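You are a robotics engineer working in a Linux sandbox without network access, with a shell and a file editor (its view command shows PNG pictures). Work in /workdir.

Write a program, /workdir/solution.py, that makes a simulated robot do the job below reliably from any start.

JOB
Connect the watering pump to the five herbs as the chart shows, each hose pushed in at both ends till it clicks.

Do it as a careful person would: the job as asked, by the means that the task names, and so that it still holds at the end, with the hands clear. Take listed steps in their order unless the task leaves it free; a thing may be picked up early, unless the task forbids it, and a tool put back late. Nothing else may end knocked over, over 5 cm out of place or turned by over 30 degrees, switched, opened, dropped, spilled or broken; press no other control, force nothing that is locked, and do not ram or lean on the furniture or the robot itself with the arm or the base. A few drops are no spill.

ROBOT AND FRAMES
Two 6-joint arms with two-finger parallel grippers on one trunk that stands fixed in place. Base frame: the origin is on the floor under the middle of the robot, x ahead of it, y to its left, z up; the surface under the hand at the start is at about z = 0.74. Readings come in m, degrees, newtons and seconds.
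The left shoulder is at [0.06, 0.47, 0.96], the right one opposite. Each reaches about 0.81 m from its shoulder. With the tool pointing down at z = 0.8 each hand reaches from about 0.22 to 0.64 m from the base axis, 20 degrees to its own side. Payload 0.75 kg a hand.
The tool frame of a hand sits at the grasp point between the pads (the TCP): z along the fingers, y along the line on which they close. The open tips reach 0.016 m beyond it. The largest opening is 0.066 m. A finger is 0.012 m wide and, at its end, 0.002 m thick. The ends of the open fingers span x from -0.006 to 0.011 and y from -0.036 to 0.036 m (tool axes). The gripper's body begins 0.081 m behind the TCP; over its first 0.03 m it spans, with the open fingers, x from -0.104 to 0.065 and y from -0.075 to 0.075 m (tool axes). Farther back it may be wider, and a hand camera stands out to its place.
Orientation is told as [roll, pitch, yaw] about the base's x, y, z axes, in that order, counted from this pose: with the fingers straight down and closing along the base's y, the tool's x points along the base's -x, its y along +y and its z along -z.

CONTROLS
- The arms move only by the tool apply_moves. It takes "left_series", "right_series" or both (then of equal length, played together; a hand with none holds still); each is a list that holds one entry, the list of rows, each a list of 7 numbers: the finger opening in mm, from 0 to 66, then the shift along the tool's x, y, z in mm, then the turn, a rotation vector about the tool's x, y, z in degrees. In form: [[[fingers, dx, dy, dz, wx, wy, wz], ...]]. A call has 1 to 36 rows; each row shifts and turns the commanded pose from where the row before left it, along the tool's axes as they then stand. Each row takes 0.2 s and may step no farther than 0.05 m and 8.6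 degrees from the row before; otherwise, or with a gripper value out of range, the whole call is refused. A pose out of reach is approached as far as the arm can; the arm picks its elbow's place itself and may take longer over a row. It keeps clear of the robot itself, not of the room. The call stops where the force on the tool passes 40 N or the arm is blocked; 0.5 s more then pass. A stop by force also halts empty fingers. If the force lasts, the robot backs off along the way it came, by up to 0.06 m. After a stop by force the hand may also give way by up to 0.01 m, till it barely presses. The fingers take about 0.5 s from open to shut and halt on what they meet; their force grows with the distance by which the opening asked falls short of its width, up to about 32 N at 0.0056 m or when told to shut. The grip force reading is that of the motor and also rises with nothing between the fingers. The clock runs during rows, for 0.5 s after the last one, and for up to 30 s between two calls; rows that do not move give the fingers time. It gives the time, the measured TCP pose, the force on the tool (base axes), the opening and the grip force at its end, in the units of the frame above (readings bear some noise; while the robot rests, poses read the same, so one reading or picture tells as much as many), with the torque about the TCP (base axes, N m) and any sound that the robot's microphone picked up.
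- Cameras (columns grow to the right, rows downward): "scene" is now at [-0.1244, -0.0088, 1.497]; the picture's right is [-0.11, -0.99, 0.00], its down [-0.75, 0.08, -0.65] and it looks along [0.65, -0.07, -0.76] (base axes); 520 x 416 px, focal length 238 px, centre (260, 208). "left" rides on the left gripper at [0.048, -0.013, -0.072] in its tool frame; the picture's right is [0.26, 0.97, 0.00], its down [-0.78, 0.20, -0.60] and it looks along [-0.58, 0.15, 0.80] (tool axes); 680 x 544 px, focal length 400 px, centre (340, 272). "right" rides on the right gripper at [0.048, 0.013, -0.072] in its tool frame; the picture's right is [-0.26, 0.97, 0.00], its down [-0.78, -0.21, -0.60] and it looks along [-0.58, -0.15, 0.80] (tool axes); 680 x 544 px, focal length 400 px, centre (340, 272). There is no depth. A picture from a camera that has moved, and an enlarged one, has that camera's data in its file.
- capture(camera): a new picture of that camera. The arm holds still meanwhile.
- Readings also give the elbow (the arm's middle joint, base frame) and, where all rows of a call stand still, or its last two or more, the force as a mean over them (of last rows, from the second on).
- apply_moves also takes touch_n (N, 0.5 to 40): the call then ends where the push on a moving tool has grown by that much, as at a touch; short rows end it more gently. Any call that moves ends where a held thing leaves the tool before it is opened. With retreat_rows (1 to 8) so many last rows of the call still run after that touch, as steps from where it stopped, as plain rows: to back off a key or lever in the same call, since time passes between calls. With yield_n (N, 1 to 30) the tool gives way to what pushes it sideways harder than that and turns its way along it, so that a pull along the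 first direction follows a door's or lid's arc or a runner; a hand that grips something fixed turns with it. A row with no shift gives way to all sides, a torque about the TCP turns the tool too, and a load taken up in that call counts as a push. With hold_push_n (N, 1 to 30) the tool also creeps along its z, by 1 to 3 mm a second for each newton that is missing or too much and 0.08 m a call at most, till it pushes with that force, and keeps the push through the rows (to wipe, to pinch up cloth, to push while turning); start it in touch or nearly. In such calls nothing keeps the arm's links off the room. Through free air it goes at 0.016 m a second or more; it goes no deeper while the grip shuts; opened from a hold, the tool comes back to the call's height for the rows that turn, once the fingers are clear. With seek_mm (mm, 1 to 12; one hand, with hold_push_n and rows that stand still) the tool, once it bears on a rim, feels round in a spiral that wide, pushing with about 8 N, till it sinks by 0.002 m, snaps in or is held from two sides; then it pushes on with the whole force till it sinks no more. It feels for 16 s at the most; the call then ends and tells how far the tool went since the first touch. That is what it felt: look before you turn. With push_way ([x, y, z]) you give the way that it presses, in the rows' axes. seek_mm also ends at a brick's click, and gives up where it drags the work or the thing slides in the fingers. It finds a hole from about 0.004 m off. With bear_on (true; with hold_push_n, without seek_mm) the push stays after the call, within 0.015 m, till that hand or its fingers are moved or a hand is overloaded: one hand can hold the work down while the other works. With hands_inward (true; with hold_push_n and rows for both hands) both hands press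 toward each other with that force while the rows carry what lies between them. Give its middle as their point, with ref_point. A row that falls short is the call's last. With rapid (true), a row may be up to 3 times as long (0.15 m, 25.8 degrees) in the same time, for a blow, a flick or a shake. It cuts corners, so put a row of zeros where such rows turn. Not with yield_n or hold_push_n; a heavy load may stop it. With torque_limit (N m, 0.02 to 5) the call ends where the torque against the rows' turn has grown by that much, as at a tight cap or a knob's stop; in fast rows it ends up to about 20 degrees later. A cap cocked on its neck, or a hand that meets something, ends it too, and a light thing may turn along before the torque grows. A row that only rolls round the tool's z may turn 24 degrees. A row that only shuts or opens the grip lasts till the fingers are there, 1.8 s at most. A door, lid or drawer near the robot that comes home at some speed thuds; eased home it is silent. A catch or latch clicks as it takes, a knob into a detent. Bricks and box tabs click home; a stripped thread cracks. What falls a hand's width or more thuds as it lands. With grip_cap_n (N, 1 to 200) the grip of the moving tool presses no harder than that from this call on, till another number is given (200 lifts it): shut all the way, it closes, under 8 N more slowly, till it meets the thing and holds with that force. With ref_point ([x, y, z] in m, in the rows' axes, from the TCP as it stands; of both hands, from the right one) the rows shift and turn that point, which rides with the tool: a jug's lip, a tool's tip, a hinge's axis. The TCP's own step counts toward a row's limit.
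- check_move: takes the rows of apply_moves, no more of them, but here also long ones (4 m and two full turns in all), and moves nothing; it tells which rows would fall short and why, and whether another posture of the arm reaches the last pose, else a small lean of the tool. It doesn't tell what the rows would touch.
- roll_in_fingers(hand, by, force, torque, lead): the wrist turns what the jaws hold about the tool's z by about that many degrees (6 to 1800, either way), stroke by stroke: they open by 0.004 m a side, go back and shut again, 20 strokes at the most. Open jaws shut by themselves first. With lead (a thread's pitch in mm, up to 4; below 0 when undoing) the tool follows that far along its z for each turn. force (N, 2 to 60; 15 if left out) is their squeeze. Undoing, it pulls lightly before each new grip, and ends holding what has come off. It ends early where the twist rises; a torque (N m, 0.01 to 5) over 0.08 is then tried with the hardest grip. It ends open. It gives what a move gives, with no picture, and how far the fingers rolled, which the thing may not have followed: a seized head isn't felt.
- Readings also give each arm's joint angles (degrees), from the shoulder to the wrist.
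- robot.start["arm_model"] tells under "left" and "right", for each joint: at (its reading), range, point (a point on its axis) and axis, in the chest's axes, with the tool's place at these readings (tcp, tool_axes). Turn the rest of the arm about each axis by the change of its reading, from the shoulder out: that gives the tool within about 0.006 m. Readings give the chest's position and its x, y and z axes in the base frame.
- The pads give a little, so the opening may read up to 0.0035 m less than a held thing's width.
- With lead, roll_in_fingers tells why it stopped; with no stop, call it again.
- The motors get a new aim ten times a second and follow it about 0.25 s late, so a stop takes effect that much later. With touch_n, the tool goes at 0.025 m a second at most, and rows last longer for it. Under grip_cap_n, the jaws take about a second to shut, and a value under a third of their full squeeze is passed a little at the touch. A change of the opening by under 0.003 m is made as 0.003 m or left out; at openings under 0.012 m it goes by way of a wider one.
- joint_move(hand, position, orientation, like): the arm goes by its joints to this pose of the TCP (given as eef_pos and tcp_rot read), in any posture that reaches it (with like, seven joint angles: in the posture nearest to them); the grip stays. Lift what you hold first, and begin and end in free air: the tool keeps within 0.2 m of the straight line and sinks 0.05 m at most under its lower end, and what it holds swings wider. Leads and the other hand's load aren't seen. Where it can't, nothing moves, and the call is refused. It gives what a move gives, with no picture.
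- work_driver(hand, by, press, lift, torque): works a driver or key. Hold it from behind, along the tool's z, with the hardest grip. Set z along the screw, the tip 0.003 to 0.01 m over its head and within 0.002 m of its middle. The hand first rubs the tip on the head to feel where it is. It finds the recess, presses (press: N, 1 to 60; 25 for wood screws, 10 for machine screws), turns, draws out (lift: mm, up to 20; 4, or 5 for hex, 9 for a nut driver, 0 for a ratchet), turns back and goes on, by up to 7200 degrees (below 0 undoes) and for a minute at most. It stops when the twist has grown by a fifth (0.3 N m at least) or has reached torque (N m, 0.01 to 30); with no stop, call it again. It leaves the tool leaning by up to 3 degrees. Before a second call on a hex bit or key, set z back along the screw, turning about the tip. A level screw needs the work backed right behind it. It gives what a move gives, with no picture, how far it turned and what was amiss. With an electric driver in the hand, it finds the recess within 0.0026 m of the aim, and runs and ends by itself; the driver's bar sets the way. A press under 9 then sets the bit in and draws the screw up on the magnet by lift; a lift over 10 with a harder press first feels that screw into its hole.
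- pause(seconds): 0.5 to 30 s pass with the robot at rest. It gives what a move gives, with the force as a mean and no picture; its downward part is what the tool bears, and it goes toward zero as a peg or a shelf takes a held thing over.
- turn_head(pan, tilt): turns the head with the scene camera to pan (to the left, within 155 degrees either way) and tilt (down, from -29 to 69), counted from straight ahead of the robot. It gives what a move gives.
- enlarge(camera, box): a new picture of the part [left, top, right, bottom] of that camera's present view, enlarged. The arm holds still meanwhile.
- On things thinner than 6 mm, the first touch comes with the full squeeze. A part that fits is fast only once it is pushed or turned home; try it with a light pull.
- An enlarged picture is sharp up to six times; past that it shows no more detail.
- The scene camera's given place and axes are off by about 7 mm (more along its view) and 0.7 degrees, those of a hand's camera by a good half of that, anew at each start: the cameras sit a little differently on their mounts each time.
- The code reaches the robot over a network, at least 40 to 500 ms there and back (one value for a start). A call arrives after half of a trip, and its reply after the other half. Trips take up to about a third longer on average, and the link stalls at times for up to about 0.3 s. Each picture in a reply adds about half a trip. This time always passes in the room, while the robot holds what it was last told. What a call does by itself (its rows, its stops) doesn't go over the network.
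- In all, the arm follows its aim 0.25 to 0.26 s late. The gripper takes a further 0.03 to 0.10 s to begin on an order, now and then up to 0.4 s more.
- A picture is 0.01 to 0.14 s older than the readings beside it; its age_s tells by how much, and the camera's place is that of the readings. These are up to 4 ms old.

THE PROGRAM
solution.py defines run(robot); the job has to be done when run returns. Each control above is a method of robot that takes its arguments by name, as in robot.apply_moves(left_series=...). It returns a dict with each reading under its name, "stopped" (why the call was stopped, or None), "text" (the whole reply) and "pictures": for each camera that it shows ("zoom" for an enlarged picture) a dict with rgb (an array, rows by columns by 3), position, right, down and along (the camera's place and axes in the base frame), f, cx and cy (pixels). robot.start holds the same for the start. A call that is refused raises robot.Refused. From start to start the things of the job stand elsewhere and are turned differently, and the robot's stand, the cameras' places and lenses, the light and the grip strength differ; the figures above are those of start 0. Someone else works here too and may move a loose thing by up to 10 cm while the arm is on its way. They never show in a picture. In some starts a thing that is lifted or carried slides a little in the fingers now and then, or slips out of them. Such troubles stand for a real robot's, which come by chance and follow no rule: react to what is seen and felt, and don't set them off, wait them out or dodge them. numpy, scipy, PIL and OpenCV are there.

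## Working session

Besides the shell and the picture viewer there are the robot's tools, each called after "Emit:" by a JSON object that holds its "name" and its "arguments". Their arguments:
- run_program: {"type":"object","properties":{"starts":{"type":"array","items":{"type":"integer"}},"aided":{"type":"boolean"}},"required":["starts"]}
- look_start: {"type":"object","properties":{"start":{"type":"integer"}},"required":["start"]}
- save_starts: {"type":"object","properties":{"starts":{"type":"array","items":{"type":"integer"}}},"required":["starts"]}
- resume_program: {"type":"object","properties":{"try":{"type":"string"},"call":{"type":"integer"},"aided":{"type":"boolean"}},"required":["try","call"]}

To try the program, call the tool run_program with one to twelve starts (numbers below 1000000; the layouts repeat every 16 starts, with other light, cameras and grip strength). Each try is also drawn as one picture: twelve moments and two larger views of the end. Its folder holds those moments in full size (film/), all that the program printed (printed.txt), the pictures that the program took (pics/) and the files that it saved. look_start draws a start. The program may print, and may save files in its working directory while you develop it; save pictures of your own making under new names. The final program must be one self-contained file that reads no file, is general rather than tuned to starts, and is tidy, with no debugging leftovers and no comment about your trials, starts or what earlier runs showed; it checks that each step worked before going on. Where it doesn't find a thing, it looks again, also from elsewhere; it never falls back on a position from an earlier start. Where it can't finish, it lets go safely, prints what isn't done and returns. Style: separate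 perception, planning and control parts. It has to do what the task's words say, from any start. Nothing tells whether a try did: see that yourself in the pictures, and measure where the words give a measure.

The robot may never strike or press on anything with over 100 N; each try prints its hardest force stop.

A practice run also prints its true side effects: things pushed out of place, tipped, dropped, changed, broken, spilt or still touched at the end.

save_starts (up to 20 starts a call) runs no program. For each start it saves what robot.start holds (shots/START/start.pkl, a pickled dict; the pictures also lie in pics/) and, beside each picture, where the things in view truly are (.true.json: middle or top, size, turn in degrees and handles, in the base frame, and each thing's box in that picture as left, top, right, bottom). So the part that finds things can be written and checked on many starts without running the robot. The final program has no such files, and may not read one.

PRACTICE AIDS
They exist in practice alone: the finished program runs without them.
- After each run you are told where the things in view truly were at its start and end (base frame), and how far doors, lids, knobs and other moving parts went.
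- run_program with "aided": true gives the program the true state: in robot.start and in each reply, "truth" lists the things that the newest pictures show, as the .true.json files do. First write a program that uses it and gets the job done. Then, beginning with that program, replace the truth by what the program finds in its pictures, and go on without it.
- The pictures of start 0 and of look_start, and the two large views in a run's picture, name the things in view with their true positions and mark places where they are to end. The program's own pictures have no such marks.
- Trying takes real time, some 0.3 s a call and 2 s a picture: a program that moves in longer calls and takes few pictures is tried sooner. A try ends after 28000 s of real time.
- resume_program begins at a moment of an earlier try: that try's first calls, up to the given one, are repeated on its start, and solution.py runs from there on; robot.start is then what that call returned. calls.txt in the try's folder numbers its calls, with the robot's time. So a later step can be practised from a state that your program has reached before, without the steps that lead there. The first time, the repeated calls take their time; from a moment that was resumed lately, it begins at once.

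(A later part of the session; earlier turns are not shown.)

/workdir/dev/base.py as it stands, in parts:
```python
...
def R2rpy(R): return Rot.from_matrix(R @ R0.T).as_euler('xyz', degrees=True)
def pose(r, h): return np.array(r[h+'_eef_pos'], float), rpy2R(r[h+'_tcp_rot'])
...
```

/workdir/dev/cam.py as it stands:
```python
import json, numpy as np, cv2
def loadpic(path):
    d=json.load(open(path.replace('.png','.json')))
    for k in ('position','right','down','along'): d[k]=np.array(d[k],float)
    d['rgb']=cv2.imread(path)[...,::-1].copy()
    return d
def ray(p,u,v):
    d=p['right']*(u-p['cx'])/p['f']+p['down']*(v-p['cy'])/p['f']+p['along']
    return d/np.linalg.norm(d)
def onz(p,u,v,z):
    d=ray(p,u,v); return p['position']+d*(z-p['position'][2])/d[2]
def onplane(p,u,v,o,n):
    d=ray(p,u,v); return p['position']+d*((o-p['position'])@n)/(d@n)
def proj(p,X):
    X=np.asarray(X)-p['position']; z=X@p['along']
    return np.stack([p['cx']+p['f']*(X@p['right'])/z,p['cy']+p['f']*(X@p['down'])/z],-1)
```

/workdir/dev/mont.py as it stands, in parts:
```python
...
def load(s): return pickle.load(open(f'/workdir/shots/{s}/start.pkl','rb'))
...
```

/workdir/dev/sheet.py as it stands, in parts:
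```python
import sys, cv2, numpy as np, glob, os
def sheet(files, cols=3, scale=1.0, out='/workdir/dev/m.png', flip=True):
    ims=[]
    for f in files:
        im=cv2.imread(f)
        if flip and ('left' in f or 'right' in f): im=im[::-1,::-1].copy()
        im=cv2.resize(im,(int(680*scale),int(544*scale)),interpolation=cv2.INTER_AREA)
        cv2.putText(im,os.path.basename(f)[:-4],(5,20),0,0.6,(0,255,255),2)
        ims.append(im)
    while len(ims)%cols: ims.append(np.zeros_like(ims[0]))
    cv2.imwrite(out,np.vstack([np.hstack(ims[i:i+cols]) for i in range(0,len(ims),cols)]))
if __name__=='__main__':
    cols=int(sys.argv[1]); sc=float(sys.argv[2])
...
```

```bash
cd /workdir; ls runs/004_start0 | head; cat > dev/kin.py <<'E'
import numpy as np
from scipy.spatial.transform import Rotation as Rot
J=[0,1,3,4,5,6]
def axrot(a,t):
    K=np.array([[0,-a[2],a[1]],[a[2],0,-a[0]],[-a[1],a[0],0]]); return np.eye(3)+np.sin(t)*K+(1-np.cos(t))*K@K
class Kin:
    def __init__(s,m,chest=(0,0,0.96)):
        s.at=np.radians(np.array(m['at'])[J]); s.lim=np.radians(np.array(m['range'])[J])
        s.pt=np.array(m['point'])[J]+chest; s.ax=np.array(m['axis'])[J]; s.ax/=np.linalg.norm(s.ax,axis=1)[:,None]
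        s.p0=np.array(m['tcp'])+chest; U,_,V=np.linalg.svd(np.array(m['tool_axes']).T); s.R0=U@V
    def fk(s,q,jac=False):
        R=np.eye(3); t=np.zeros(3); A=[];P=[]
        for i in range(6):
            A.append(R@s.ax[i]); P.append(R@s.pt[i]+t)
            Ri=axrot(s.ax[i],q[i]-s.at[i]); t=t+R@(s.pt[i]-Ri@s.pt[i]); R=R@Ri
        p=R@s.p0+t; Rt=R@s.R0
        if not jac: return p,Rt
        A=np.array(A);P=np.array(P)
        return p,Rt,np.vstack([np.cross(A,p-P).T,A.T]),P
    def ik(s,p,R,q):
        q=q.copy()
        for _ in range(50):
            p1,R1,Jm,_=s.fk(q,True)
            e=np.r_[p-p1,Rot.from_matrix(R@R1.T).as_rotvec()]
            if np.abs(e).max()<1e-6: break
            dq=np.linalg.solve(Jm.T@Jm+1e-6*np.eye(6),Jm.T@e); q+=dq*min(1,0.3/np.abs(dq).max())
        return q
E
python3 - <<'E'
import sys,pickle; sys.path.insert(0,'dev')
from kin import *; from base import *
np.set_printoptions(precision=2,suppress=True,linewidth=200)
D=pickle.load(open('runs/004_start0/log.pkl','rb'))
for h in ('left',):
    K=Kin(D['model'][h]); prev=None
    for e in D['log']:
        if e['cam']!=h: continue
        q=np.radians(np.array(e['r'][h+'_joint angles'])[J]); p,R=pose(e['r'],h)
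        p1,R1=K.fk(q); qm=K.ik(p,R,q); qc=K.ik(*e['cmd'][h],q)
        print((p1-p)*1000, np.degrees(qc-qm), np.degrees(qm-prev) if prev is not None else '', (e['cmd'][h][0]-p)*1000)
        prev=qm
E
```

```text
calls.txt
film
film.png
log.pkl
pics
printed.txt
solution.py
[-0.1   0.22 -0.14] [ 0.08  0.46 -0.84 -0.04  0.23 -0.11]  [ 0.3 -2.   0.1]
[-0.36 -0.46 -0.12] [ 0.19 -1.28  0.79 -0.14 -0.55  0.24] [  1.18  -7.54  32.67 -14.29 -42.51   3.21] [-1.8 -0.2  8. ]
[-0.32 -0.06 -0.4 ] [-0.23  0.56 -1.1  -0.3   0.3   0.06] [  0.13  17.39 -20.   -11.15  16.81  17.72] [ 4.2 -1.1  0.6]
[ 0.11  0.38 -0.44] [ 0.02  0.19 -0.46  0.19 -0.14 -0.2 ] [-5.35  5.87 -3.45  0.12 -8.58 -6.17] [ 0.4 -2.3  0.4]
[0.07 0.11 0.14] [-0.23 -1.03  0.52  0.18  0.37 -0.2 ] [ -1.85 -35.77  24.88  25.91  18.96 -10.08] [-1.1  3.9  5.3]
[0.32 0.3  0.35] [ 0.11  0.03  0.55 -0.16 -0.07 -0.06] [  4.59   1.58  14.59 -22.13 -23.11   2.  ] [-1.7  2.1 -2.9]
[-0.05  0.08 -0.4 ] [ 0.05  0.58 -0.71 -0.8  -0.19  0.54] [-3.75  8.73  0.36 -8.19 -9.8   5.18] [ 3.3 -3.2 -0.5]
[-0.45 -0.25 -0.3 ] [ 0.12  0.4  -0.5  -0.64 -0.06  0.59] [-5.58  8.53 -6.66  0.11 -5.05 -2.45] [ 1.8 -2.2 -0.5]
[-0.14  0.13  0.01] [-0.11 -0.37  0.21  0.02  0.45 -0.18] [ -2.17 -31.88   9.56  26.97  36.66 -17.1 ] [-1.2  2.5  1.5]
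[ 0.34 -0.06  0.14] [ 0.51  0.1   0.54 -0.88 -0.62  0.74] [  0.87  -1.93  20.77 -15.26 -36.86  10.48] [-1.9 -0.7 -2.5]
[ 0.24 -0.16  0.03] [-0.36  0.69  0.13 -0.83 -0.3  -0.13] [ -6.53   9.49   2.78  -6.28 -21.56  -2.99] [ 1.3  3.1 -5. ]
[-0.2   0.5  -0.27] [-0.07  0.81 -1.09 -0.68  0.73  0.65] [ -0.08  14.23 -13.69 -11.34  12.26  16.89] [ 4.6 -0.5 -1. ]
[-0.22  0.05 -0.17] [-0.24  0.13 -0.73 -0.36  0.35 -0.  ] [ -8.17 -36.73   7.76  35.37  40.52 -41.47] [3.4 0.5 3. ]
[ 0.36 -0.05  0.3 ] [ 0.32  0.85  0.18 -0.95  0.15  0.4 ] [  8.07   6.59  11.02 -24.65 -22.73  35.15] [-0.5  1.5 -4.5]
[-0.1   0.32 -0.24] [-0.16  0.81  0.3  -1.94 -0.18  1.35] [ -6.59  10.52   2.66 -12.04 -21.99   2.77] [ 0.5  3.7 -5. ]
[ 0.16 -0.02 -0.12] [-0.18  0.27 -0.67 -0.93  0.41  0.37] [-5.94 11.88 -6.06 -5.07 -7.98 -3.3 ] [4.7 0.7 1.3]
[0.36 0.26 0.25] [ 0.37 -0.42 -0.04 -0.57  0.85  0.41] [  3.35 -22.73   3.    35.76  26.27 -29.34] [-1.8  0.9  2.3]
[-0.17 -0.08  0.15] [ 0.18  0.6  -0.91 -0.42  0.32  1.03] [ -8.7    2.45 -14.07  16.39  25.54  12.81] [ 3.3 -1.3  0.7]
[-0.19 -0.02 -0.1 ] [ 0.62 -0.22  0.34 -0.54 -0.06  1.29] [  3.11 -10.25  11.     2.28  -6.22  31.88] [-2.5  0.  -0.9]
[-0.26 -0.16  0.17] [ 0.02  0.69 -0.79 -1.02 -0.09  1.15] [-0.46  7.8  -2.45 -5.33 -7.78 30.86] [ 5.3  0.4 -0.3]
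[ 0.06 -0.19 -0.07] [ 0.45  1.17  0.22 -0.6   0.09  0.54] [ 17.23   1.83  10.82 -13.8   -4.34  26.01] [-2.6  2.4 -5.8]
[ 0.02 -0.03 -0.08] [-0.15  0.91 -1.14 -0.8   0.65  0.42] [ -5.26  23.6  -19.89 -12.24   8.35   1.31] [ 5.3  0.1 -0.7]
[-0.43  0.09 -0.15] [-0.24 -0.14 -0.04 -0.3   0.61 -0.1 ] [ -5.86 -27.49  11.47  20.25  -2.58 -47.71] [-0.2  2.8  0.9]
[-0.33 -0.14  0.17] [ 0.02  0.74 -1.18 -0.06  0.51 -0.39] [  4.54  14.16 -23.41   9.51  13.28 -27.83] [ 3.2 -2.7  0.8]
[-0.27  0.28 -0.41] [ 0.31 -0.65  0.6  -0.29 -0.27  0.44] [ 4.91 -8.25 10.76  1.09 -8.1  33.09] [-2.4  1.1  0.8]
[-0.35 -0.07  0.11] [-0.21  0.62 -0.8  -0.52  0.12  0.75] [-1.7   6.45 -2.76 -6.2  -5.02 29.75] [ 4.8 -0.4 -0.3]
[-0.36 -0.41 -0.06] [-0.41  0.49  0.78 -0.26  0.13 -0.27] [ 15.16   4.64   5.95 -10.5   -0.06  21.25] [-0.7  7.2 -5.6]
[-0.18 -0.03  0.02] [-0.12  0.57 -0.48 -0.65  0.   -0.18] [ -7.63  21.15 -21.75  -9.71  13.71  -3.6 ] [ 3.4  0.4 -1.9]
[-0.41  0.13 -0.37] [-0.33 -0.67  0.75  0.28 -0.27 -0.66] [ -2.13 -26.01  16.12  15.23 -10.25 -39.05] [-1.   3.   0.7]
[ 0.02  0.33 -0.14] [ 0.3   0.79 -1.03  0.09  0.28 -0.66] [  0.62  14.99 -27.83  10.21  14.62 -30.81] [ 0.2 -4.4 -1. ]
[ 0.07  0.06 -0.22] [ 0.12 -0.74  0.5   0.04 -0.17  0.34] [  5.64  -7.52  12.19  -0.23 -10.23  33.25] [-1.9  0.9  3. ]
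[-0.03  0.23  0.21] [-0.29  0.39 -0.17 -0.42 -0.41  0.46] [-2.11  5.87 -4.31 -5.97 -1.74 29.41] [ 4.2  0.6 -2.2]
[0.18 0.11 0.15] [ 0.03  1.06  0.07 -0.05  0.18  0.12] [11.98  4.74  3.98 -8.22  2.84 15.76] [-1.2  2.5 -7.9]
[-0.12  0.3   0.17] [-0.15  1.07 -1.46 -0.47  0.22 -0.48] [ -7.22  21.79 -26.77  -8.21  18.82  -5.88] [ 4.7 -2.1 -2.9]
[-0.41  0.11 -0.21] [-0.46 -0.88  0.65  0.37 -0.18 -0.99] [ -0.11 -25.86  22.75  12.33 -18.12 -32.73] [0.8 3.1 3.6]
[0.34 0.16 0.31] [ 0.15  0.39 -0.03 -0.45 -0.59  0.18] [  2.57  14.31  -5.13 -27.35 -18.81 -41.86] [ 0.1 -2.  -2.7]
[-0.12 -0.43 -0.05] [ 0.13 -0.59  1.08 -0.36 -0.75  0.43] [ 1.06  0.15  0.43 -0.49 -0.03  1.21] [-2.   1.3  0.4]
[ 0.21  0.53 -0.62] [-0.33 -0.86  0.8  -0.34 -0.5  -0.2 ] [-0.35 -0.05  0.88 -0.02 -0.82 -0.  ] [2.2 2.8 4.2]
[ 0.24  0.24 -0.26] [ 0.15  0.49 -0.37 -0.1  -0.37 -0.21] [ 0.1   0.13 -1.57  0.17  1.22 -0.18] [-0.1 -3.  -2.3]
[-0.07 -0.01 -0.52] [-0.2  -0.91  0.8  -0.03 -0.56 -0.29] [ 0.06  0.17  0.01 -0.02  0.12 -0.23] [0.6 1.6 4.3]
[-0.43  0.06  0.08] [-0.17  0.03  0.84 -0.37 -0.63  0.4 ] [-0.03  0.04  0.36 -0.18 -1.13  0.15] [ 0.2  3.3 -4. ]
[-0.19 -0.21  0.33] [-0.21  0.41 -0.33 -0.06 -0.37 -0.12] [-0.99 -0.02 -0.6   0.37  0.56 -1.35] [ 2.5 -0.9 -1.8]
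[0.37 0.19 0.46] [ 0.13 -1.17  0.79 -0.41 -0.49  0.51] [ 1.74 -0.08  1.95 -0.45 -0.27  2.27] [-0.6 -0.3  7.1]
[-0.05 -0.11  0.2 ] [-0.21 -1.08  0.61 -0.24 -0.41 -0.29] [-1.31 -0.74  1.37 -0.2  -1.23 -0.47] [1.7 1.  6.9]
[-0.45 -0.65  0.21] [ 0.14  0.48 -0.65 -0.   -0.08 -0.29] [ 0.82  1.4  -4.22  0.59  2.37 -0.39] [ 0.3 -3.4 -1. ]
[ 0.43  0.08 -0.13] [-0.24 -1.42  0.98 -0.03 -0.28 -0.18] [-0.19 -0.56  0.73  0.13  0.06 -0.73] [0.7 2.8 7.9]
[ 0.37  0.03 -0.23] [-0.21  0.36  0.75 -0.46 -0.46  0.52] [-0.03  0.17  1.02 -0.62 -2.24  0.98] [ 0.4  4.4 -6.6]
[-0.22  0.18 -0.55] [-0.22  0.21 -0.27 -0.02 -0.2  -0.3 ] [-1.52  0.45 -1.74  0.72  1.28 -2.21] [ 2.4 -0.3 -0.4]
[ 0.29  0.28 -0.05] [-0.07 -1.34  0.95 -0.31 -0.44  0.26] [ 2.96 -0.94  3.39 -0.91 -0.34  3.8 ] [0.3 1.4 7.6]
[ 0.03 -0.05  0.02] [-0.09 -1.25  0.8  -0.25 -0.42 -0.26] [-2.46 -1.06  1.93 -0.11 -1.76 -1.4 ] [0.5 1.  7.4]
[ 0.23  0.45 -0.74] [-0.1   0.52 -0.91  0.08  0.11 -0.47] [ 1.75  2.67 -6.51  0.91  3.52 -0.39] [ 2.4 -2.7 -0.1]
[-0.33  0.42 -0.56] [-0.28 -1.38  1.02 -0.08 -0.27 -0.16] [-0.67 -1.79  1.63  0.31  0.14 -1.22] [0.9 3.4 7.4]
[ 0.19 -0.18  0.04] [-0.21  0.4   0.77 -0.46 -0.65  0.44] [-0.06  1.14  1.44 -1.21 -3.24  1.92] [ 0.4  4.  -7. ]
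```

```bash
cd /workdir; cat > dev/sfm.py <<'E'
import sys,pickle; sys.path.insert(0,'/workdir/dev')
import numpy as np, cv2
from cam import *
from scipy.spatial.transform import Rotation as Rot
import scipy.sparse as sp, scipy.sparse.linalg as spl
def camR(p):
    U,_,V=np.linalg.svd(np.stack([p['right'],p['down'],p['along']],1)); return U@V
def run(log):
    sift=cv2.SIFT_create(2500,contrastThreshold=0.012)
    masks={}
    for h in ('left','right'):
        ims=[e['pic']['rgb'].max(2) for e in log if e['cam']==h]
        if ims: masks[h]=cv2.erode((np.percentile(np.array(ims[:40]),90,axis=0)>95).astype(np.uint8)*255,np.ones((15,15)))
    F=[]
    for e in log:
        g=cv2.cvtColor(e['pic']['rgb'],cv2.COLOR_RGB2GRAY)
        k,d=sift.detectAndCompute(g,masks[e['cam']])
        d=np.sqrt(d/d.sum(1,keepdims=True)); F.append((np.array([x.pt for x in k])+0.25,d.astype(np.float32)))
    n=len(log); par={}
    def find(a):
        while par.setdefault(a,a)!=a: par[a]=par[par[a]]; a=par[a]
        return a
    P=[e['pic'] for e in log]
    for i in range(n):
        sc=[np.linalg.norm(P[i]['position']-P[j]['position'])+0.2*np.linalg.norm(camR(P[i])-camR(P[j])) for j in range(n)]
        for j in np.argsort(sc)[1:]:
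            if j<i or sc[j]>0.36: continue
            S=F[i][1]@F[j][1].T; a=S.argmax(1); b=S.argmax(0); idx=np.arange(len(a))
            best=S[idx,a].copy(); S[idx,a]=0; sec=S.max(1)
            ok=(b[a]==idx)&(np.sqrt(np.maximum(2-2*best,0))<0.75*np.sqrt(2-2*sec))
            if ok.sum()<20: continue
            u=F[i][0][ok]; v=F[j][0][a[ok]]
            Km=np.array([[400.5,0,340],[0,400.5,272],[0,0,1]])
            E,m=cv2.findEssentialMat(u,v,Km,cv2.RANSAC,0.999,0.8)
            if m is None or m.sum()<20: continue
            for x,y in zip(idx[ok][m.ravel()>0],a[ok][m.ravel()>0]): par[find((i,x))]=find((j,y))
    tr={}
    for k in list(par): tr.setdefault(find(k),[]).append(k)
    tr=[t for t in tr.values() if len(t)>=3 and len({a for a,_ in t})==len(t)]
    Rs=np.array([camR(p) for p in P]); Cs=np.array([p['position'] for p in P]); C0=Cs.copy()
    ci=[];pi=[];uv=[];X=[]
    for t in tr:
        ds=np.array([ray(P[a],*F[a][0][b]) for a,b in t]); cs=Cs[[a for a,_ in t]]
        if (ds@ds.T).min()>np.cos(np.radians(8)): continue
        A=sum(np.eye(3)-np.outer(d,d) for d in ds); x=np.linalg.solve(A,sum((np.eye(3)-np.outer(d,d))@c for d,c in zip(ds,cs)))
        w=x-cs; cosv=(w*ds).sum(1)/np.linalg.norm(w,axis=1)
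        if cosv.min()<np.cos(np.radians(6)) or np.linalg.norm(w,axis=1).max()>1.5: continue
        for a,b in t: ci.append(a); pi.append(len(X)); uv.append(F[a][0][b])
        X.append(x)
    ci=np.array(ci);pi=np.array(pi);uv=np.array(uv);X=np.array(X); print(len(X),len(ci),np.bincount(ci,minlength=n))
    intr=np.array([400.5,0.])
    for it in range(45):
        Y=np.einsum('nji,nj->ni',Rs[ci],X[pi]-Cs[ci]); xy=Y[:,:2]/Y[:,2:]; r2=(xy**2).sum(1,keepdims=True)
        r=intr[0]*xy*(1+intr[1]*r2)+[340,272]-uv; e=np.linalg.norm(r,axis=1)
        s=max(0.5,20*0.8**it); w=1/np.sqrt(1+(e/s)**2); w[Y[:,2]<0.03]=0
        D=np.zeros((len(ci),2,3)); D[:,0,0]=D[:,1,1]=1; D[:,:,2]=-xy; D*=intr[0]/Y[:,2,None,None]
        JX=D@Rs[ci].transpose(0,2,1); Jr=np.cross(D,Y[:,None,:])
        Ji=np.stack([xy,intr[0]*xy*r2],2)*(it>30)
        vals=np.concatenate([Jr,-JX,JX,Ji],2)*w[:,None,None]
        cols=np.concatenate([ci[:,None]*6+np.arange(6),6*n+2+pi[:,None]*3+np.arange(3),np.tile(6*n+np.arange(2),(len(ci),1))],1)
        N=6*n+2+3*len(X)
        Jm=sp.csr_matrix((vals.ravel(),(np.repeat(np.arange(2*len(ci)),11),np.repeat(cols[:,None,:],2,1).ravel())),shape=(2*len(ci),N))
        pr=np.zeros(N); pe=np.zeros(N); pr[:6*n]=np.tile([10,10,10,3e3,3e3,3e3],n); pe[:6*n]=np.c_[np.zeros((n,3)),Cs-C0].ravel(); pr[6*n:6*n+2]=1e-3; pr[6*n+2:]=300
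        H=(Jm.T@Jm+sp.diags(pr)).tocsc(); g=Jm.T@(r*w[:,None]).ravel()+pr*pe
        m=6*n+2; A=H[:m,:m].toarray(); B=H[:m,m:]; Cb=H[m:,m:].tobsr((3,3)); Ci=sp.bsr_matrix((np.linalg.inv(Cb.data),Cb.indices,Cb.indptr))
        BC=(B@Ci); dc=-np.linalg.solve(A-(BC@B.T).toarray(),g[:m]-BC@g[m:]); dx=-Ci@(g[m:]+B.T@dc)
        d6=dc[:6*n].reshape(n,6); Rs=Rs@Rot.from_rotvec(d6[:,:3]).as_matrix(); Cs=Cs+d6[:,3:]; X=X+dx.reshape(-1,3); intr+=dc[6*n:]
        if it%10==0 or it==44: print(it,np.median(e),(e<1.5).mean(),intr)
    return dict(Rs=Rs,Cs=Cs,X=X,ci=ci,pi=pi,e=e,intr=intr)
if __name__=='__main__':
    D=pickle.load(open(sys.argv[1]+'/log.pkl','rb')); pickle.dump(run(D['log']),open(sys.argv[1]+'/sfm.pkl','wb'))
E
time python3 dev/sfm.py runs/004_start0
```

```text
5284 36533 [321 417 263  49 422 270 192  40 465 237 121  23 406 237  95  55 214 525
 507 370 235 105 465 569 643 413 221  71 547 395 514 363 162  57 442 229
 262 232 273 262 237 187 218 224 252 242 245 198 215 193 302 249 261 403
 506 479 132 402 405 455 164 443 376 198  52 376 267 120  62 289 525 729
 436 249 186 684 558 809 552 264 157 718 483 585 498 217 106 634 469 497
 494 449 456 480 458 422 495 456 460 466 438 419 491 450 482 420]
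0 5.290989287012904 0.13034790463416637 [400.5   0. ]
10 0.27218584959618347 0.9437494867653902 [400.5   0. ]
20 0.22156167325901396 0.9376180439602552 [400.5   0. ]
30 0.21905761506897245 0.9364136534092464 [400.5   0. ]
40 0.21892215931128658 0.936222045821586 [4.00572333e+02 2.51093729e-05]
44 0.21882864020902987 0.9362494183341089 [4.00572450e+02 2.40864563e-05]
real	1m58.778s
user	3m21.269s
sys	0m1.082s
```

```bash
cd /workdir; cat > dev/errfit.py <<'E'
import sys,pickle; sys.path.insert(0,'/workdir/dev')
from kin import *; from base import *; from sfm import camR
from scipy.optimize import least_squares
np.set_printoptions(precision=2,suppress=True,linewidth=200)
D=pickle.load(open(sys.argv[1]+'/log.pkl','rb')); S=pickle.load(open(sys.argv[1]+'/sfm.pkl','rb'))
X=S['X']; m=(abs(X[:,2]-0.74)<0.02)&(X[:,0]>0.2)&(X[:,0]<0.46)
for _ in range(5):
    c=np.linalg.lstsq(np.c_[X[m,:2],np.ones(m.sum())],X[m,2],rcond=None)[0]; d=X[:,2]-np.c_[X[:,:2],np.ones(len(X))]@c; m=m&(abs(d)<3*d[m].std())
print('table',c*1000,d[m].std(),m.sum())
n=np.array([-c[0],-c[1],1]); n/=np.linalg.norm(n); W=Rot.from_rotvec(np.cross(n,[0,0,1])).as_matrix(); o=np.array([.35,0,c@[.35,0,1]])
Cs=(S['Cs']-o)@W.T+[.35,0,.74]; Rs=W@S['Rs']
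cnt=np.bincount(S['ci'][S['e']<1.5],minlength=len(Cs))
for h in ('left','right'):
    K=Kin(D['model'][h]); rows=[]
    for i,e in enumerate(D['log']):
        if e['cam']!=h or cnt[i]<60: continue
        q=np.radians(np.array(e['r'][h+'_joint angles'])[J]); p,R=pose(e['r'],h); qm=K.ik(p,R,q); qc=K.ik(*e['cmd'][h],q)
        Rc=camR(e['pic']); t=R.T@(e['pic']['position']-p); Rm=R.T@Rc
        Rt=Rs[i]@Rm.T; pt=Cs[i]-Rt@t
        qt=K.ik(pt,Rt,q)
        print(h[0],i,p,R2rpy(R).round(),'dp',(pt-p)*1000,'dr',np.degrees(Rot.from_matrix(Rt@R.T).as_rotvec()),'dq',np.degrees(qt-qm),'lag',np.degrees(qc-qm))
    print(t,Rm)
E
python3 dev/errfit.py runs/004_start0 | cut -c1-200
```

```text
table [  9.69  17.12 736.12] 0.001034252624926492 2941
l 0 [0.3  0.   0.98] [ 2.  0. -3.] dp [ 4.13  0.35 -2.63] dr [ 1.23 -0.63  4.26] dq [-0.07  1.49 -2.12 -0.94  1.55  4.09] lag [ 0.08  0.46 -0.84 -0.04  0.23 -0.11]
l 1 [0.33 0.   0.89] [ -6. -19.  -8.] dp [ 6.01 -1.13 -3.82] dr [ 0.15 -0.05  3.82] dq [-0.12  1.6  -2.01 -1.09  1.47  3.96] lag [ 0.19 -1.28  0.79 -0.14 -0.55  0.24]
l 2 [0.38 0.   0.84] [  5. -25.   6.] dp [ 7.77  0.85 -2.77] dr [-0.11 -1.25  3.95] dq [-0.35  1.94 -2.85 -1.    1.95  3.4 ] lag [-0.23  0.56 -1.1  -0.3   0.3   0.06]
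l 4 [0.3  0.1  0.97] [ 1. -0.  7.] dp [ 2.65  1.16 -2.86] dr [ 1.3  -0.46  3.98] dq [ 0.08  0.82 -0.67 -1.01  0.77  4.22] lag [-0.23 -1.03  0.52  0.18  0.37 -0.2 ]
l 5 [0.33 0.1  0.9 ] [  4. -20.  -7.] dp [ 5.31  0.75 -2.91] dr [-0.01 -0.69  3.8 ] dq [-0.18  1.19 -1.11 -1.05  1.    4.  ] lag [ 0.11  0.03  0.55 -0.16 -0.07 -0.06]
l 6 [0.38 0.1  0.84] [  6. -24.  -7.] dp [ 6.16  1.07 -3.49] dr [-0.24 -0.79  3.61] dq [-0.25  1.32 -1.32 -1.1   1.07  3.92] lag [ 0.05  0.58 -0.71 -0.8  -0.19  0.54]
l 8 [0.3  0.2  0.98] [ 6. -0.  1.] dp [ 0.48  2.53 -2.81] dr [ 1.33 -0.54  3.94] dq [ 0.19  0.47  0.04 -0.92  0.49  4.36] lag [-0.11 -0.37  0.21  0.02  0.45 -0.18]
l 9 [0.33 0.2  0.9 ] [ -3. -20.  -1.] dp [ 3.01  0.98 -4.05] dr [ 0.18 -0.08  3.61] dq [ 0.13  1.16 -0.59 -1.47  0.63  4.66] lag [ 0.51  0.1   0.54 -0.88 -0.62  0.74]
l 10 [0.38 0.2  0.84] [ -8. -25.  -5.] dp [ 3.06  0.44 -5.48] dr [-0.09  0.47  3.28] dq [ 0.17  1.34 -0.83 -2.29  0.72  5.42] lag [-0.36  0.69  0.13 -0.83 -0.3  -0.13]
l 12 [0.3  0.3  0.98] [ 2.  0. -2.] dp [-2.39  3.01 -2.88] dr [1.32 0.15 3.87] dq [ 0.38  0.15  0.46 -0.87  0.42  4.51] lag [-0.24  0.13 -0.73 -0.36  0.35 -0.  ]
l 13 [0.33 0.3  0.9 ] [  7. -20.   9.] dp [ 2.11  3.38 -3.07] dr [ 0.34 -0.87  3.64] dq [ 0.04  0.92 -0.1  -1.48  0.5   4.68] lag [ 0.32  0.85  0.18 -0.95  0.15  0.4 ]
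l 14 [0.38 0.3  0.84] [  2. -25.   3.] dp [ 2.34  3.15 -4.38] dr [-0.   -0.52  3.41] dq [ 0.1   1.16 -0.27 -2.51  0.62  5.67] lag [-0.16  0.81  0.3  -1.94 -0.18  1.35]
l 16 [0.33 0.3  0.9 ] [ -1. -10.   0.] dp [-1.47  2.58 -4.73] dr [0.66 0.25 3.56] dq [ 0.36  0.64  0.3  -1.25  0.11  4.68] lag [ 0.37 -0.42 -0.04 -0.57  0.85  0.41]
l 17 [0.33 0.3  0.95] [-0. 10. 29.] dp [-2.79  2.05 -3.19] dr [1.83 0.72 3.54] dq [ 0.45  0.2   0.39 -0.93  0.23  4.46] lag [ 0.18  0.6  -0.91 -0.42  0.32  1.03]
l 18 [0.28 0.3  0.95] [-0. 10. 60.] dp [-2.    1.56 -3.54] dr [1.81 0.86 3.47] dq [ 0.72  0.43  0.16 -1.23  0.23  4.79] lag [ 0.62 -0.22  0.34 -0.54 -0.06  1.29]
l 19 [0.32 0.3  0.92] [ 1.  6. 89.] dp [-0.57  3.03 -4.03] dr [1.76 0.66 3.5 ] dq [ 0.41  0.7  -0.05 -1.57  0.42  4.72] lag [ 0.02  0.69 -0.79 -1.02 -0.09  1.15]
l 20 [0.25 0.3  0.87] [-1. -9. 90.] dp [ 1.37  4.06 -3.41] dr [ 1.79 -0.58  3.47] dq [ 0.11  1.07 -0.19 -1.45  0.58  4.54] lag [ 0.45  1.17  0.22 -0.6   0.09  0.54]
l 21 [0.34 0.3  0.82] [  0. -24.  90.] dp [ 2.16  6.22 -2.21] dr [ 1.91 -1.58  3.22] dq [-0.22  0.85 -0.18 -1.52  0.8   4.28] lag [-0.15  0.91 -1.14 -0.8   0.65  0.42]
l 22 [0.3  0.3  0.92] [-0.  0. 60.] dp [-0.32  2.6  -3.81] dr [1.62 0.18 3.63] dq [ 0.44  0.75 -0.01 -1.38  0.37  4.74] lag [-0.24 -0.14 -0.04 -0.3   0.61 -0.1 ]
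l 23 [0.33 0.2  0.95] [-0. 10. 30.] dp [-0.48  1.55 -3.38] dr [1.91 0.34 3.56] dq [ 0.38  0.52 -0.09 -1.03  0.39  4.42] lag [ 0.02  0.74 -1.18 -0.06  0.51 -0.39]
l 24 [0.28 0.2  0.95] [ 0. 10. 60.] dp [ 0.87  0.85 -3.62] dr [1.94 0.45 3.51] dq [ 0.46  0.88 -0.5  -1.33  0.56  4.64] lag [ 0.31 -0.65  0.6  -0.29 -0.27  0.44]
l 25 [0.33 0.2  0.92] [ 0.  5. 89.] dp [ 2.08  2.62 -3.76] dr [1.82 0.29 3.59] dq [ 0.18  0.95 -0.61 -1.52  0.84  4.5 ] lag [-0.21  0.62 -0.8  -0.52  0.12  0.75]
l 26 [0.25 0.19 0.87] [-1. -9. 90.] dp [ 3.55  2.68 -2.83] dr [ 1.77 -0.93  3.5 ] dq [-0.03  1.11 -0.74 -1.34  1.07  4.24] lag [-0.41  0.49  0.78 -0.26  0.13 -0.27]
l 28 [0.3  0.2  0.92] [ 0. -0. 60.] dp [ 2.23  1.89 -3.47] dr [ 1.67 -0.26  3.67] dq [ 0.22  0.98 -0.57 -1.37  0.74  4.49] lag [-0.33 -0.67  0.75  0.28 -0.27 -0.66]
l 29 [0.33 0.1  0.95] [ 0. 10. 31.] dp [ 1.66  0.74 -3.19] dr [1.94 0.04 3.69] dq [ 0.25  0.83 -0.78 -1.13  0.76  4.38] lag [ 0.3   0.79 -1.03  0.09  0.28 -0.66]
l 30 [0.28 0.1  0.95] [ 0. 10. 60.] dp [ 3.2   0.16 -3.91] dr [1.93 0.11 3.61] dq [ 0.2   1.17 -1.11 -1.38  0.94  4.44] lag [ 0.12 -0.74  0.5   0.04 -0.17  0.34]
l 31 [0.33 0.1  0.92] [ 0.  5. 89.] dp [ 4.75  1.67 -4.01] dr [1.95 0.05 3.71] dq [-0.02  1.39 -1.48 -1.48  1.47  4.27] lag [-0.29  0.39 -0.17 -0.42 -0.41  0.46]
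l 32 [0.25 0.1  0.87] [-1. -9. 90.] dp [ 5.46  1.84 -3.09] dr [ 1.81 -1.1   3.64] dq [-0.19  1.34 -1.35 -1.27  1.53  3.98] lag [ 0.03  1.06  0.07 -0.05  0.18  0.12]
l 34 [0.3  0.1  0.92] [ 0. -0. 60.] dp [ 4.34  1.21 -3.28] dr [ 1.68 -0.55  3.76] dq [ 0.03  1.21 -1.22 -1.37  1.2   4.24] lag [-0.46 -0.88  0.65  0.37 -0.18 -0.99]
l 35 [0.38 0.05 0.84] [  0. -25.   0.] dp [ 6.81  0.7  -3.64] dr [-0.16 -0.7   3.73] dq [-0.24  1.5  -1.77 -1.1   1.37  3.82] lag [ 0.15  0.39 -0.03 -0.45 -0.59  0.18]
l 36 [0.38 0.05 0.84] [  0. -25.   0.] dp [ 6.73  0.44 -3.54] dr [-0.2  -0.73  3.72] dq [-0.23  1.5  -1.78 -1.08  1.37  3.81] lag [ 0.13 -0.59  1.08 -0.36 -0.75  0.43]
l 37 [0.38 0.05 0.84] [  0. -25.   0.] dp [ 6.94  0.43 -3.87] dr [-0.17 -0.73  3.72] dq [-0.24  1.56 -1.82 -1.1   1.36  3.82] lag [-0.33 -0.86  0.8  -0.34 -0.5  -0.2 ]
l 38 [0.38 0.05 0.84] [  0. -25.   0.] dp [ 6.92  0.68 -3.29] dr [-0.21 -0.73  3.76] dq [-0.25  1.47 -1.77 -1.09  1.38  3.82] lag [ 0.15  0.49 -0.37 -0.1  -0.37 -0.21]
l 39 [0.38 0.05 0.84] [  1. -25.   0.] dp [ 6.69  0.57 -3.37] dr [-0.22 -0.73  3.73] dq [-0.24  1.46 -1.75 -1.06  1.35  3.81] lag [-0.2  -0.91  0.8  -0.03 -0.56 -0.29]
l 40 [0.38 0.05 0.84] [ -0. -25.  -0.] dp [ 7.1   0.38 -3.6 ] dr [-0.2  -0.7   3.74] dq [-0.25  1.55 -1.88 -1.08  1.42  3.79] lag [-0.17  0.03  0.84 -0.37 -0.63  0.4 ]
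l 41 [0.39 0.05 0.84] [  0. -25.   0.] dp [ 6.83  0.6  -3.47] dr [-0.19 -0.68  3.74] dq [-0.24  1.51 -1.83 -1.06  1.41  3.78] lag [-0.21  0.41 -0.33 -0.06 -0.37 -0.12]
l 42 [0.37 0.05 0.83] [  1. -24.  -0.] dp [ 6.82  0.34 -3.42] dr [-0.19 -0.75  3.73] dq [-0.25  1.5  -1.8  -1.04  1.39  3.79] lag [ 0.13 -1.17  0.79 -0.41 -0.49  0.51]
l 43 [0.38 0.06 0.83] [  1. -25.   0.] dp [ 6.92  0.55 -3.72] dr [-0.17 -0.74  3.71] dq [-0.25  1.51 -1.75 -1.1   1.33  3.84] lag [-0.21 -1.08  0.61 -0.24 -0.41 -0.29]
l 44 [0.38 0.04 0.84] [  0. -25.   0.] dp [ 6.94  0.38 -3.31] dr [-0.22 -0.73  3.73] dq [-0.24  1.51 -1.87 -1.06  1.41  3.77] lag [ 0.14  0.48 -0.65 -0.   -0.08 -0.29]
l 45 [0.38 0.05 0.84] [  1. -25.  -0.] dp [ 7.1   0.6  -3.42] dr [-0.2  -0.73  3.74] dq [-0.27  1.51 -1.82 -1.06  1.38  3.76] lag [-0.24 -1.42  0.98 -0.03 -0.28 -0.18]
l 46 [0.38 0.05 0.84] [ -1. -25.   0.] dp [ 7.05  0.21 -3.6 ] dr [-0.21 -0.69  3.71] dq [-0.23  1.56 -1.9  -1.09  1.42  3.79] lag [-0.21  0.36  0.75 -0.46 -0.46  0.52]
l 47 [0.39 0.05 0.84] [  0. -25.   0.] dp [ 6.78  0.85 -3.45] dr [-0.16 -0.67  3.77] dq [-0.23  1.49 -1.82 -1.08  1.44  3.82] lag [-0.22  0.21 -0.27 -0.02 -0.2  -0.3 ]
l 48 [0.36 0.05 0.83] [  1. -25.  -0.] dp [ 6.83  0.27 -3.57] dr [-0.21 -0.79  3.7 ] dq [-0.24  1.5  -1.76 -1.09  1.33  3.82] lag [-0.07 -1.34  0.95 -0.31 -0.44  0.26]
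l 49 [0.38 0.06 0.83] [  1. -25.   0.] dp [ 6.64  0.52 -3.55] dr [-0.15 -0.72  3.71] dq [-0.22  1.48 -1.74 -1.09  1.38  3.86] lag [-0.09 -1.25  0.8  -0.25 -0.42 -0.26]
l 50 [0.38 0.04 0.84] [  0. -25.   0.] dp [ 7.11  0.22 -3.42] dr [-0.22 -0.75  3.76] dq [-0.25  1.57 -1.96 -1.07  1.46  3.78] lag [-0.1   0.52 -0.91  0.08  0.11 -0.47]
l 51 [0.38 0.05 0.85] [  0. -25.  -0.] dp [ 7.07  0.65 -3.56] dr [-0.17 -0.75  3.75] dq [-0.26  1.52 -1.8  -1.11  1.37  3.8 ] lag [-0.28 -1.38  1.02 -0.08 -0.27 -0.16]
l 52 [0.38 0.05 0.83] [ -1. -25.   0.] dp [ 6.94  0.28 -3.63] dr [-0.24 -0.7   3.67] dq [-0.23  1.52 -1.83 -1.09  1.36  3.79] lag [-0.21  0.4   0.77 -0.46 -0.65  0.44]
[ 0.05 -0.01 -0.07] [[ 0.26 -0.78 -0.58]
 [ 0.97  0.21  0.15]
 [ 0.   -0.6   0.8 ]]
r 53 [ 0.3  -0.    0.98] [-6. -0.  4.] dp [-5.41 10.86  6.28] dr [ 1.78 -2.61 -4.02] dq [ 1.47 -0.05 -1.19 -1.2  -1.15  5.41] lag [ 0.36 -0.77  1.22  0.33 -0.68  0.6 ]
r 54 [ 0.33 -0.    0.89] [ -1. -19.  -3.] dp [-8.23 10.81  6.37] dr [ 3.51 -1.77 -2.83] dq [ 1.54 -0.88  0.71 -1.22 -2.04  5.72] lag [ 0.32 -1.61  1.2  -0.41 -0.78  0.55]
r 55 [0.38 0.   0.85] [  0. -25.   6.] dp [-9.33 10.56  6.39] dr [ 3.97 -1.15 -2.42] dq [ 1.42 -1.18  1.45 -1.3  -2.45  5.96] lag [ 0.04  0.2   0.83 -0.13 -0.75 -0.  ]
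r 56 [ 0.43 -0.    0.8 ] [  6. -25.  -2.] dp [-8.45 10.58  7.2 ] dr [ 3.94 -0.95 -2.41] dq [ 1.26 -1.36  1.81 -1.4  -2.72  6.  ] lag [-0.05  0.36 -0.83  0.43 -0.02  0.13]
r 57 [ 0.3  -0.1   0.98] [ 1. -0. -2.] dp [-2.44  8.53  8.67] dr [ 1.61 -2.09 -4.15] dq [ 1.35 -0.78 -0.44 -1.16 -1.21  5.71] lag [-0.43 -0.85  0.35  0.42  0.58 -0.05]
r 58 [ 0.33 -0.1   0.91] [  2. -20.  -3.] dp [-6.42  9.47  7.92] dr [ 3.55 -1.43 -2.81] dq [ 1.48 -1.18  0.62 -1.11 -1.69  5.71] lag [ 0.41  0.45  0.48 -0.43 -0.3   0.53]
r 59 [ 0.38 -0.1   0.84] [ -2. -25.   6.] dp [-7.88  9.46  6.95] dr [ 4.01 -1.06 -2.34] dq [ 1.32 -1.41  1.37 -1.18 -2.23  5.84] lag [-0.21  0.51 -0.16 -0.48 -0.37 -0.03]
r 60 [ 0.43 -0.1   0.8 ] [ -4. -25.   2.] dp [-6.02 11.2   6.32] dr [ 3.94 -1.55 -2.27] dq [ 1.2  -1.19  1.28 -1.24 -2.4   5.81] lag [-0.07  0.53 -0.64 -0.31  0.34  0.52]
r 61 [ 0.3  -0.2   0.98] [-7.  0.  5.] dp [-0.32  7.55  8.08] dr [ 1.6 -2.9 -3.8] dq [ 1.29 -1.03 -0.3  -1.   -1.21  5.48] lag [-0.48 -0.66  0.24  0.22  0.14 -0.37]
r 62 [ 0.33 -0.2   0.9 ] [  5. -20.  -5.] dp [-3.87  7.68  9.6 ] dr [ 3.57 -1.36 -2.82] dq [ 1.23 -1.71  0.64 -0.79 -1.43  5.28] lag [ 0.63  0.24  0.27 -0.19  0.03  0.47]
r 63 [ 0.38 -0.2   0.84] [  6. -25.  -7.] dp [-5.47  8.65  8.5 ] dr [ 4.04 -0.87 -2.34] dq [ 1.04 -1.74  1.16 -0.71 -1.95  5.18] lag [ 0.17  0.61 -0.31 -1.19 -0.31  1.56]
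r 65 [ 0.3  -0.3   0.98] [-1.  0.  5.] dp [3.24 4.21 9.7 ] dr [ 1.13 -2.63 -4.04] dq [ 0.77 -1.34 -0.53 -0.76 -0.82  5.05] lag [-0.31 -0.34 -0.59  0.13  0.74 -0.  ]
r 66 [ 0.34 -0.3   0.9 ] [ -3. -20.  -8.] dp [-0.11  7.99  8.89] dr [ 3.36 -2.29 -2.69] dq [ 0.99 -1.69  0.27 -0.37 -1.29  4.63] lag [ 1.12  0.19  0.7  -0.98  0.34  1.3 ]
r 67 [ 0.38 -0.3   0.85] [ -1. -25.  -5.] dp [-2.82  8.99  8.32] dr [ 4.08 -1.41 -2.24] dq [ 0.77 -1.88  0.92  0.23 -1.91  4.04] lag [-0.04  0.7   0.65 -1.39 -0.17  1.43]
r 69 [ 0.34 -0.3   0.9 ] [  1. -10.  -0.] dp [ 2.02  5.1  10.11] dr [ 2.25 -2.31 -3.57] dq [ 0.68 -1.82  0.23 -0.49 -1.14  4.74] lag [ 0.71 -1.1   0.94 -0.39  0.8   0.55]
r 70 [ 0.33 -0.3   0.95] [  0.  10. -29.] dp [7.86 3.17 9.1 ] dr [-0.32 -2.3  -4.39] dq [ 0.47 -0.77 -1.18 -1.   -0.7   5.2 ] lag [-0.13  0.08 -0.48 -0.29  0.4   0.9 ]
r 71 [ 0.28 -0.3   0.95] [  0.  10. -60.] dp [9.31 1.53 9.54] dr [-0.12 -1.87 -4.47] dq [ 0.14 -0.63 -1.44 -1.24 -0.37  5.1 ] lag [ 0.69 -0.36  0.03 -0.49  0.61  1.23]
r 72 [ 0.33 -0.3   0.92] [ -0.   5. -89.] dp [10.87  1.22  9.58] dr [ 0.22 -2.01 -4.22] dq [-0.12 -0.43 -1.53 -1.21 -0.26  4.66] lag [-0.25  0.49 -0.63 -0.61 -0.02  1.07]
r 73 [ 0.26 -0.3   0.86] [  1.  -9. -90.] dp [8.08 3.74 7.97] dr [ 1.1  -2.84 -3.62] dq [ 0.04 -1.12 -0.69 -1.28 -0.39  4.59] lag [ 0.55  0.41  0.51 -0.25  0.51  0.69]
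r 74 [ 0.35 -0.3   0.82] [ -0. -24. -90.] dp [9.02 6.8  4.73] dr [ 1.09 -3.93 -2.78] dq [ 0.36 -0.43 -0.82 -1.24 -1.02  4.65] lag [-0.36  0.76 -0.56 -0.67  0.51  0.49]
r 75 [ 0.3  -0.3   0.92] [  0.   0. -60.] dp [7.97 4.17 9.65] dr [ 0.72 -2.56 -4.03] dq [ 0.44 -0.81 -1.11 -1.19 -0.52  5.03] lag [-0.39 -0.45  0.75  0.03  0.   -0.21]
r 76 [ 0.33 -0.2   0.95] [ -0.  10. -31.] dp [5.26 6.   8.6 ] dr [ 0.04 -2.17 -4.44] dq [ 0.78 -0.62 -1.08 -1.18 -0.85  5.53] lag [ 0.34  0.36 -0.38  0.12  0.01 -0.28]
r 77 [ 0.28 -0.2   0.95] [  0.  10. -60.] dp [6.18 4.24 9.32] dr [ 0.3  -1.71 -4.42] dq [ 0.52 -0.65 -1.16 -1.43 -0.49  5.47] lag [ 0.39 -0.44  0.43 -0.2   0.14  0.66]
r 78 [ 0.33 -0.2   0.92] [ -0.   5. -89.] dp [7.8  3.81 9.55] dr [ 0.65 -1.88 -4.2 ] dq [ 0.22 -0.54 -1.21 -1.33 -0.37  4.98] lag [-0.16  0.77 -0.61 -0.54 -0.1   0.99]
r 79 [ 0.25 -0.2   0.87] [  1.  -9. -90.] dp [5.64 5.58 6.58] dr [ 1.2  -2.61 -3.69] dq [ 0.36 -0.65 -0.66 -1.34 -0.59  4.94] lag [ 0.42  1.17  0.42  0.08 -0.12  0.31]
r 80 [ 0.35 -0.2   0.82] [  0. -24. -90.] dp [6.75 8.3  4.  ] dr [ 1.11 -4.08 -2.88] dq [ 0.6  -0.18 -0.89 -1.42 -1.03  4.97] lag [-0.31  0.7  -0.51 -0.35  0.2  -0.22]
r 81 [ 0.3  -0.2   0.92] [  0.  -0. -60.] dp [5.05 6.42 8.89] dr [ 1.02 -2.36 -4.04] dq [ 0.71 -0.64 -0.96 -1.34 -0.63  5.34] lag [-0.24 -0.53  0.76  0.35 -0.23 -0.4 ]
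r 82 [ 0.33 -0.11  0.95] [ -0.  10. -31.] dp [2.18 7.98 8.01] dr [ 0.32 -2.06 -4.48] dq [ 1.   -0.45 -1.01 -1.29 -1.01  5.67] lag [ 0.5   0.54 -0.69  0.31  0.14 -0.13]
r 83 [ 0.28 -0.1   0.95] [ -0.  10. -60.] dp [3.35 6.23 8.6 ] dr [ 0.54 -1.55 -4.43] dq [ 0.75 -0.45 -1.08 -1.48 -0.63  5.6 ] lag [ 0.4  -0.64  0.3  -0.04  0.01  0.66]
r 84 [ 0.33 -0.1   0.92] [  0.   5. -89.] dp [4.88 5.95 8.79] dr [ 0.91 -1.75 -4.2 ] dq [ 0.5  -0.36 -1.14 -1.36 -0.5   5.14] lag [-0.44  0.66 -0.68  0.04 -0.08  0.34]
r 85 [ 0.25 -0.1   0.87] [  1.  -9. -90.] dp [3.04 6.77 5.62] dr [ 1.28 -2.6  -3.75] dq [ 0.62 -0.4  -0.63 -1.4  -0.79  5.14] lag [0.1  0.84 0.09 0.25 0.27 0.07]
r 86 [ 0.35 -0.1   0.82] [ -0. -25. -90.] dp [4.72 9.12 2.79] dr [ 1.08 -4.1  -2.94] dq [ 0.71  0.24 -1.3  -1.48 -0.94  4.83] lag [-0.05  0.47 -0.31 -0.36  0.1  -0.37]
r 87 [ 0.3  -0.1   0.92] [ -0.  -1. -60.] dp [2.33 8.33 7.9 ] dr [ 1.19 -2.24 -4.03] dq [ 0.9  -0.33 -1.05 -1.4  -0.73  5.41] lag [-0.35 -1.12  1.12  0.47 -0.44 -0.41]
r 88 [ 0.39 -0.06  0.84] [ -1. -24.   0.] dp [-7.74 10.58  6.46] dr [ 3.91 -1.38 -2.36] dq [ 1.37 -1.17  1.22 -1.26 -2.28  5.84] lag [ 0.47  0.77 -0.73 -0.52 -0.5   0.86]
r 89 [ 0.38 -0.05  0.84] [ -0. -25.  -0.] dp [-8.22 10.61  6.36] dr [ 3.94 -1.29 -2.33] dq [ 1.41 -1.14  1.17 -1.26 -2.2   5.88] lag [ 0.23 -0.14  0.65 -0.02 -0.61  0.23]
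r 90 [ 0.38 -0.05  0.84] [ -0. -25.  -0.] dp [-8.04 10.8   6.35] dr [ 3.98 -1.32 -2.33] dq [ 1.39 -1.11  1.15 -1.27 -2.24  5.88] lag [-0.05  0.42 -0.38  0.35 -0.38 -0.42]
r 91 [ 0.38 -0.05  0.83] [ -1. -25.   0.] dp [-8.09 10.74  6.48] dr [ 3.94 -1.31 -2.34] dq [ 1.4  -1.14  1.16 -1.28 -2.2   5.89] lag [-0.43 -1.07  0.84  0.04 -0.54 -0.13]
r 92 [ 0.38 -0.05  0.84] [ -1. -25.   0.] dp [-8.07 10.65  6.56] dr [ 3.93 -1.42 -2.34] dq [ 1.42 -1.18  1.22 -1.31 -2.23  5.91] lag [-0.12 -0.79 -0.15  0.22 -0.45 -0.31]
r 93 [ 0.38 -0.05  0.84] [ -0. -25.   0.] dp [-8.19 10.6   6.5 ] dr [ 3.96 -1.3  -2.35] dq [ 1.4  -1.16  1.2  -1.29 -2.21  5.93] lag [-0.12  0.16  0.34  0.01 -0.67  0.25]
r 94 [ 0.39 -0.05  0.84] [ -0. -25.   0.] dp [-7.81 10.89  6.59] dr [ 3.96 -1.33 -2.32] dq [ 1.37 -1.13  1.15 -1.25 -2.25  5.83] lag [-0.34  0.37 -0.3   0.19 -0.33 -0.32]
r 95 [ 0.37 -0.05  0.83] [ -1. -25.   0.] dp [-8.16 10.67  6.58] dr [ 3.94 -1.34 -2.34] dq [ 1.41 -1.16  1.16 -1.28 -2.18  5.89] lag [ 0.25 -1.25  0.98 -0.03 -0.71  0.32]
r 96 [ 0.38 -0.04  0.84] [ -0. -25.   0.] dp [-8.31 10.58  6.29] dr [ 3.96 -1.31 -2.33] dq [ 1.4  -1.13  1.22 -1.3  -2.25  5.91] lag [-0.32  0.36 -0.43  0.37 -0.24 -0.37]
r 97 [ 0.38 -0.06  0.83] [ -1. -25.   0.] dp [-7.79 10.46  6.61] dr [ 3.92 -1.33 -2.34] dq [ 1.36 -1.19  1.2  -1.27 -2.21  5.85] lag [-0.23 -1.47  1.45 -0.13 -0.86  0.24]
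r 98 [ 0.38 -0.06  0.84] [ -1. -25.   0.] dp [-8.03 10.98  6.25] dr [ 3.92 -1.45 -2.35] dq [ 1.44 -1.11  1.15 -1.28 -2.22  5.92] lag [ 0.37 -0.75 -0.43  0.31 -0.26 -0.29]
r 99 [ 0.38 -0.05  0.84] [  0. -25.  -1.] dp [-8.23 10.68  6.33] dr [ 3.95 -1.25 -2.33] dq [ 1.4  -1.13  1.19 -1.28 -2.21  5.9 ] lag [ 0.31  0.62  0.6  -0.04 -0.77  0.3 ]
r 100 [ 0.39 -0.05  0.84] [ -0. -25.   0.] dp [-7.71 10.62  6.73] dr [ 3.95 -1.38 -2.34] dq [ 1.35 -1.2   1.25 -1.27 -2.29  5.85] lag [-0.29  0.62 -0.59  0.24 -0.37 -0.31]
r 101 [ 0.37 -0.05  0.83] [ -1. -25.   0.] dp [-8.27 10.72  6.33] dr [ 3.94 -1.3  -2.34] dq [ 1.43 -1.1   1.09 -1.29 -2.14  5.91] lag [ 0.15 -1.19  0.85 -0.05 -0.51  0.41]
r 102 [ 0.38 -0.04  0.84] [ -0. -25.   0.] dp [-8.47 10.75  6.34] dr [ 3.95 -1.33 -2.34] dq [ 1.43 -1.1   1.17 -1.32 -2.21  5.93] lag [-0.51  0.48 -0.7   0.43 -0.14 -0.53]
r 103 [ 0.38 -0.06  0.83] [ -1. -25.   1.] dp [-7.87 10.55  6.42] dr [ 3.94 -1.32 -2.34] dq [ 1.38 -1.17  1.2  -1.29 -2.22  5.91] lag [-0.26 -1.27  0.89  0.03 -0.57  0.15]
r 104 [ 0.38 -0.05  0.85] [ -1. -25.  -0.] dp [-7.84 10.7   6.73] dr [ 3.91 -1.44 -2.36] dq [ 1.42 -1.15  1.12 -1.28 -2.15  5.87] lag [ 0.2  -0.44 -0.39  0.42 -0.11 -0.66]
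r 105 [ 0.38 -0.05  0.83] [  0. -25.  -0.] dp [-8.14 10.55  6.33] dr [ 3.98 -1.22 -2.3 ] dq [ 1.37 -1.15  1.24 -1.3  -2.26  5.9 ] lag [ 0.12  0.62  0.33  0.07 -0.58  0.05]
[ 0.05  0.01 -0.07] [[-0.26 -0.78 -0.58]
 [ 0.97 -0.21 -0.15]
 [ 0.   -0.6   0.8 ]]
```

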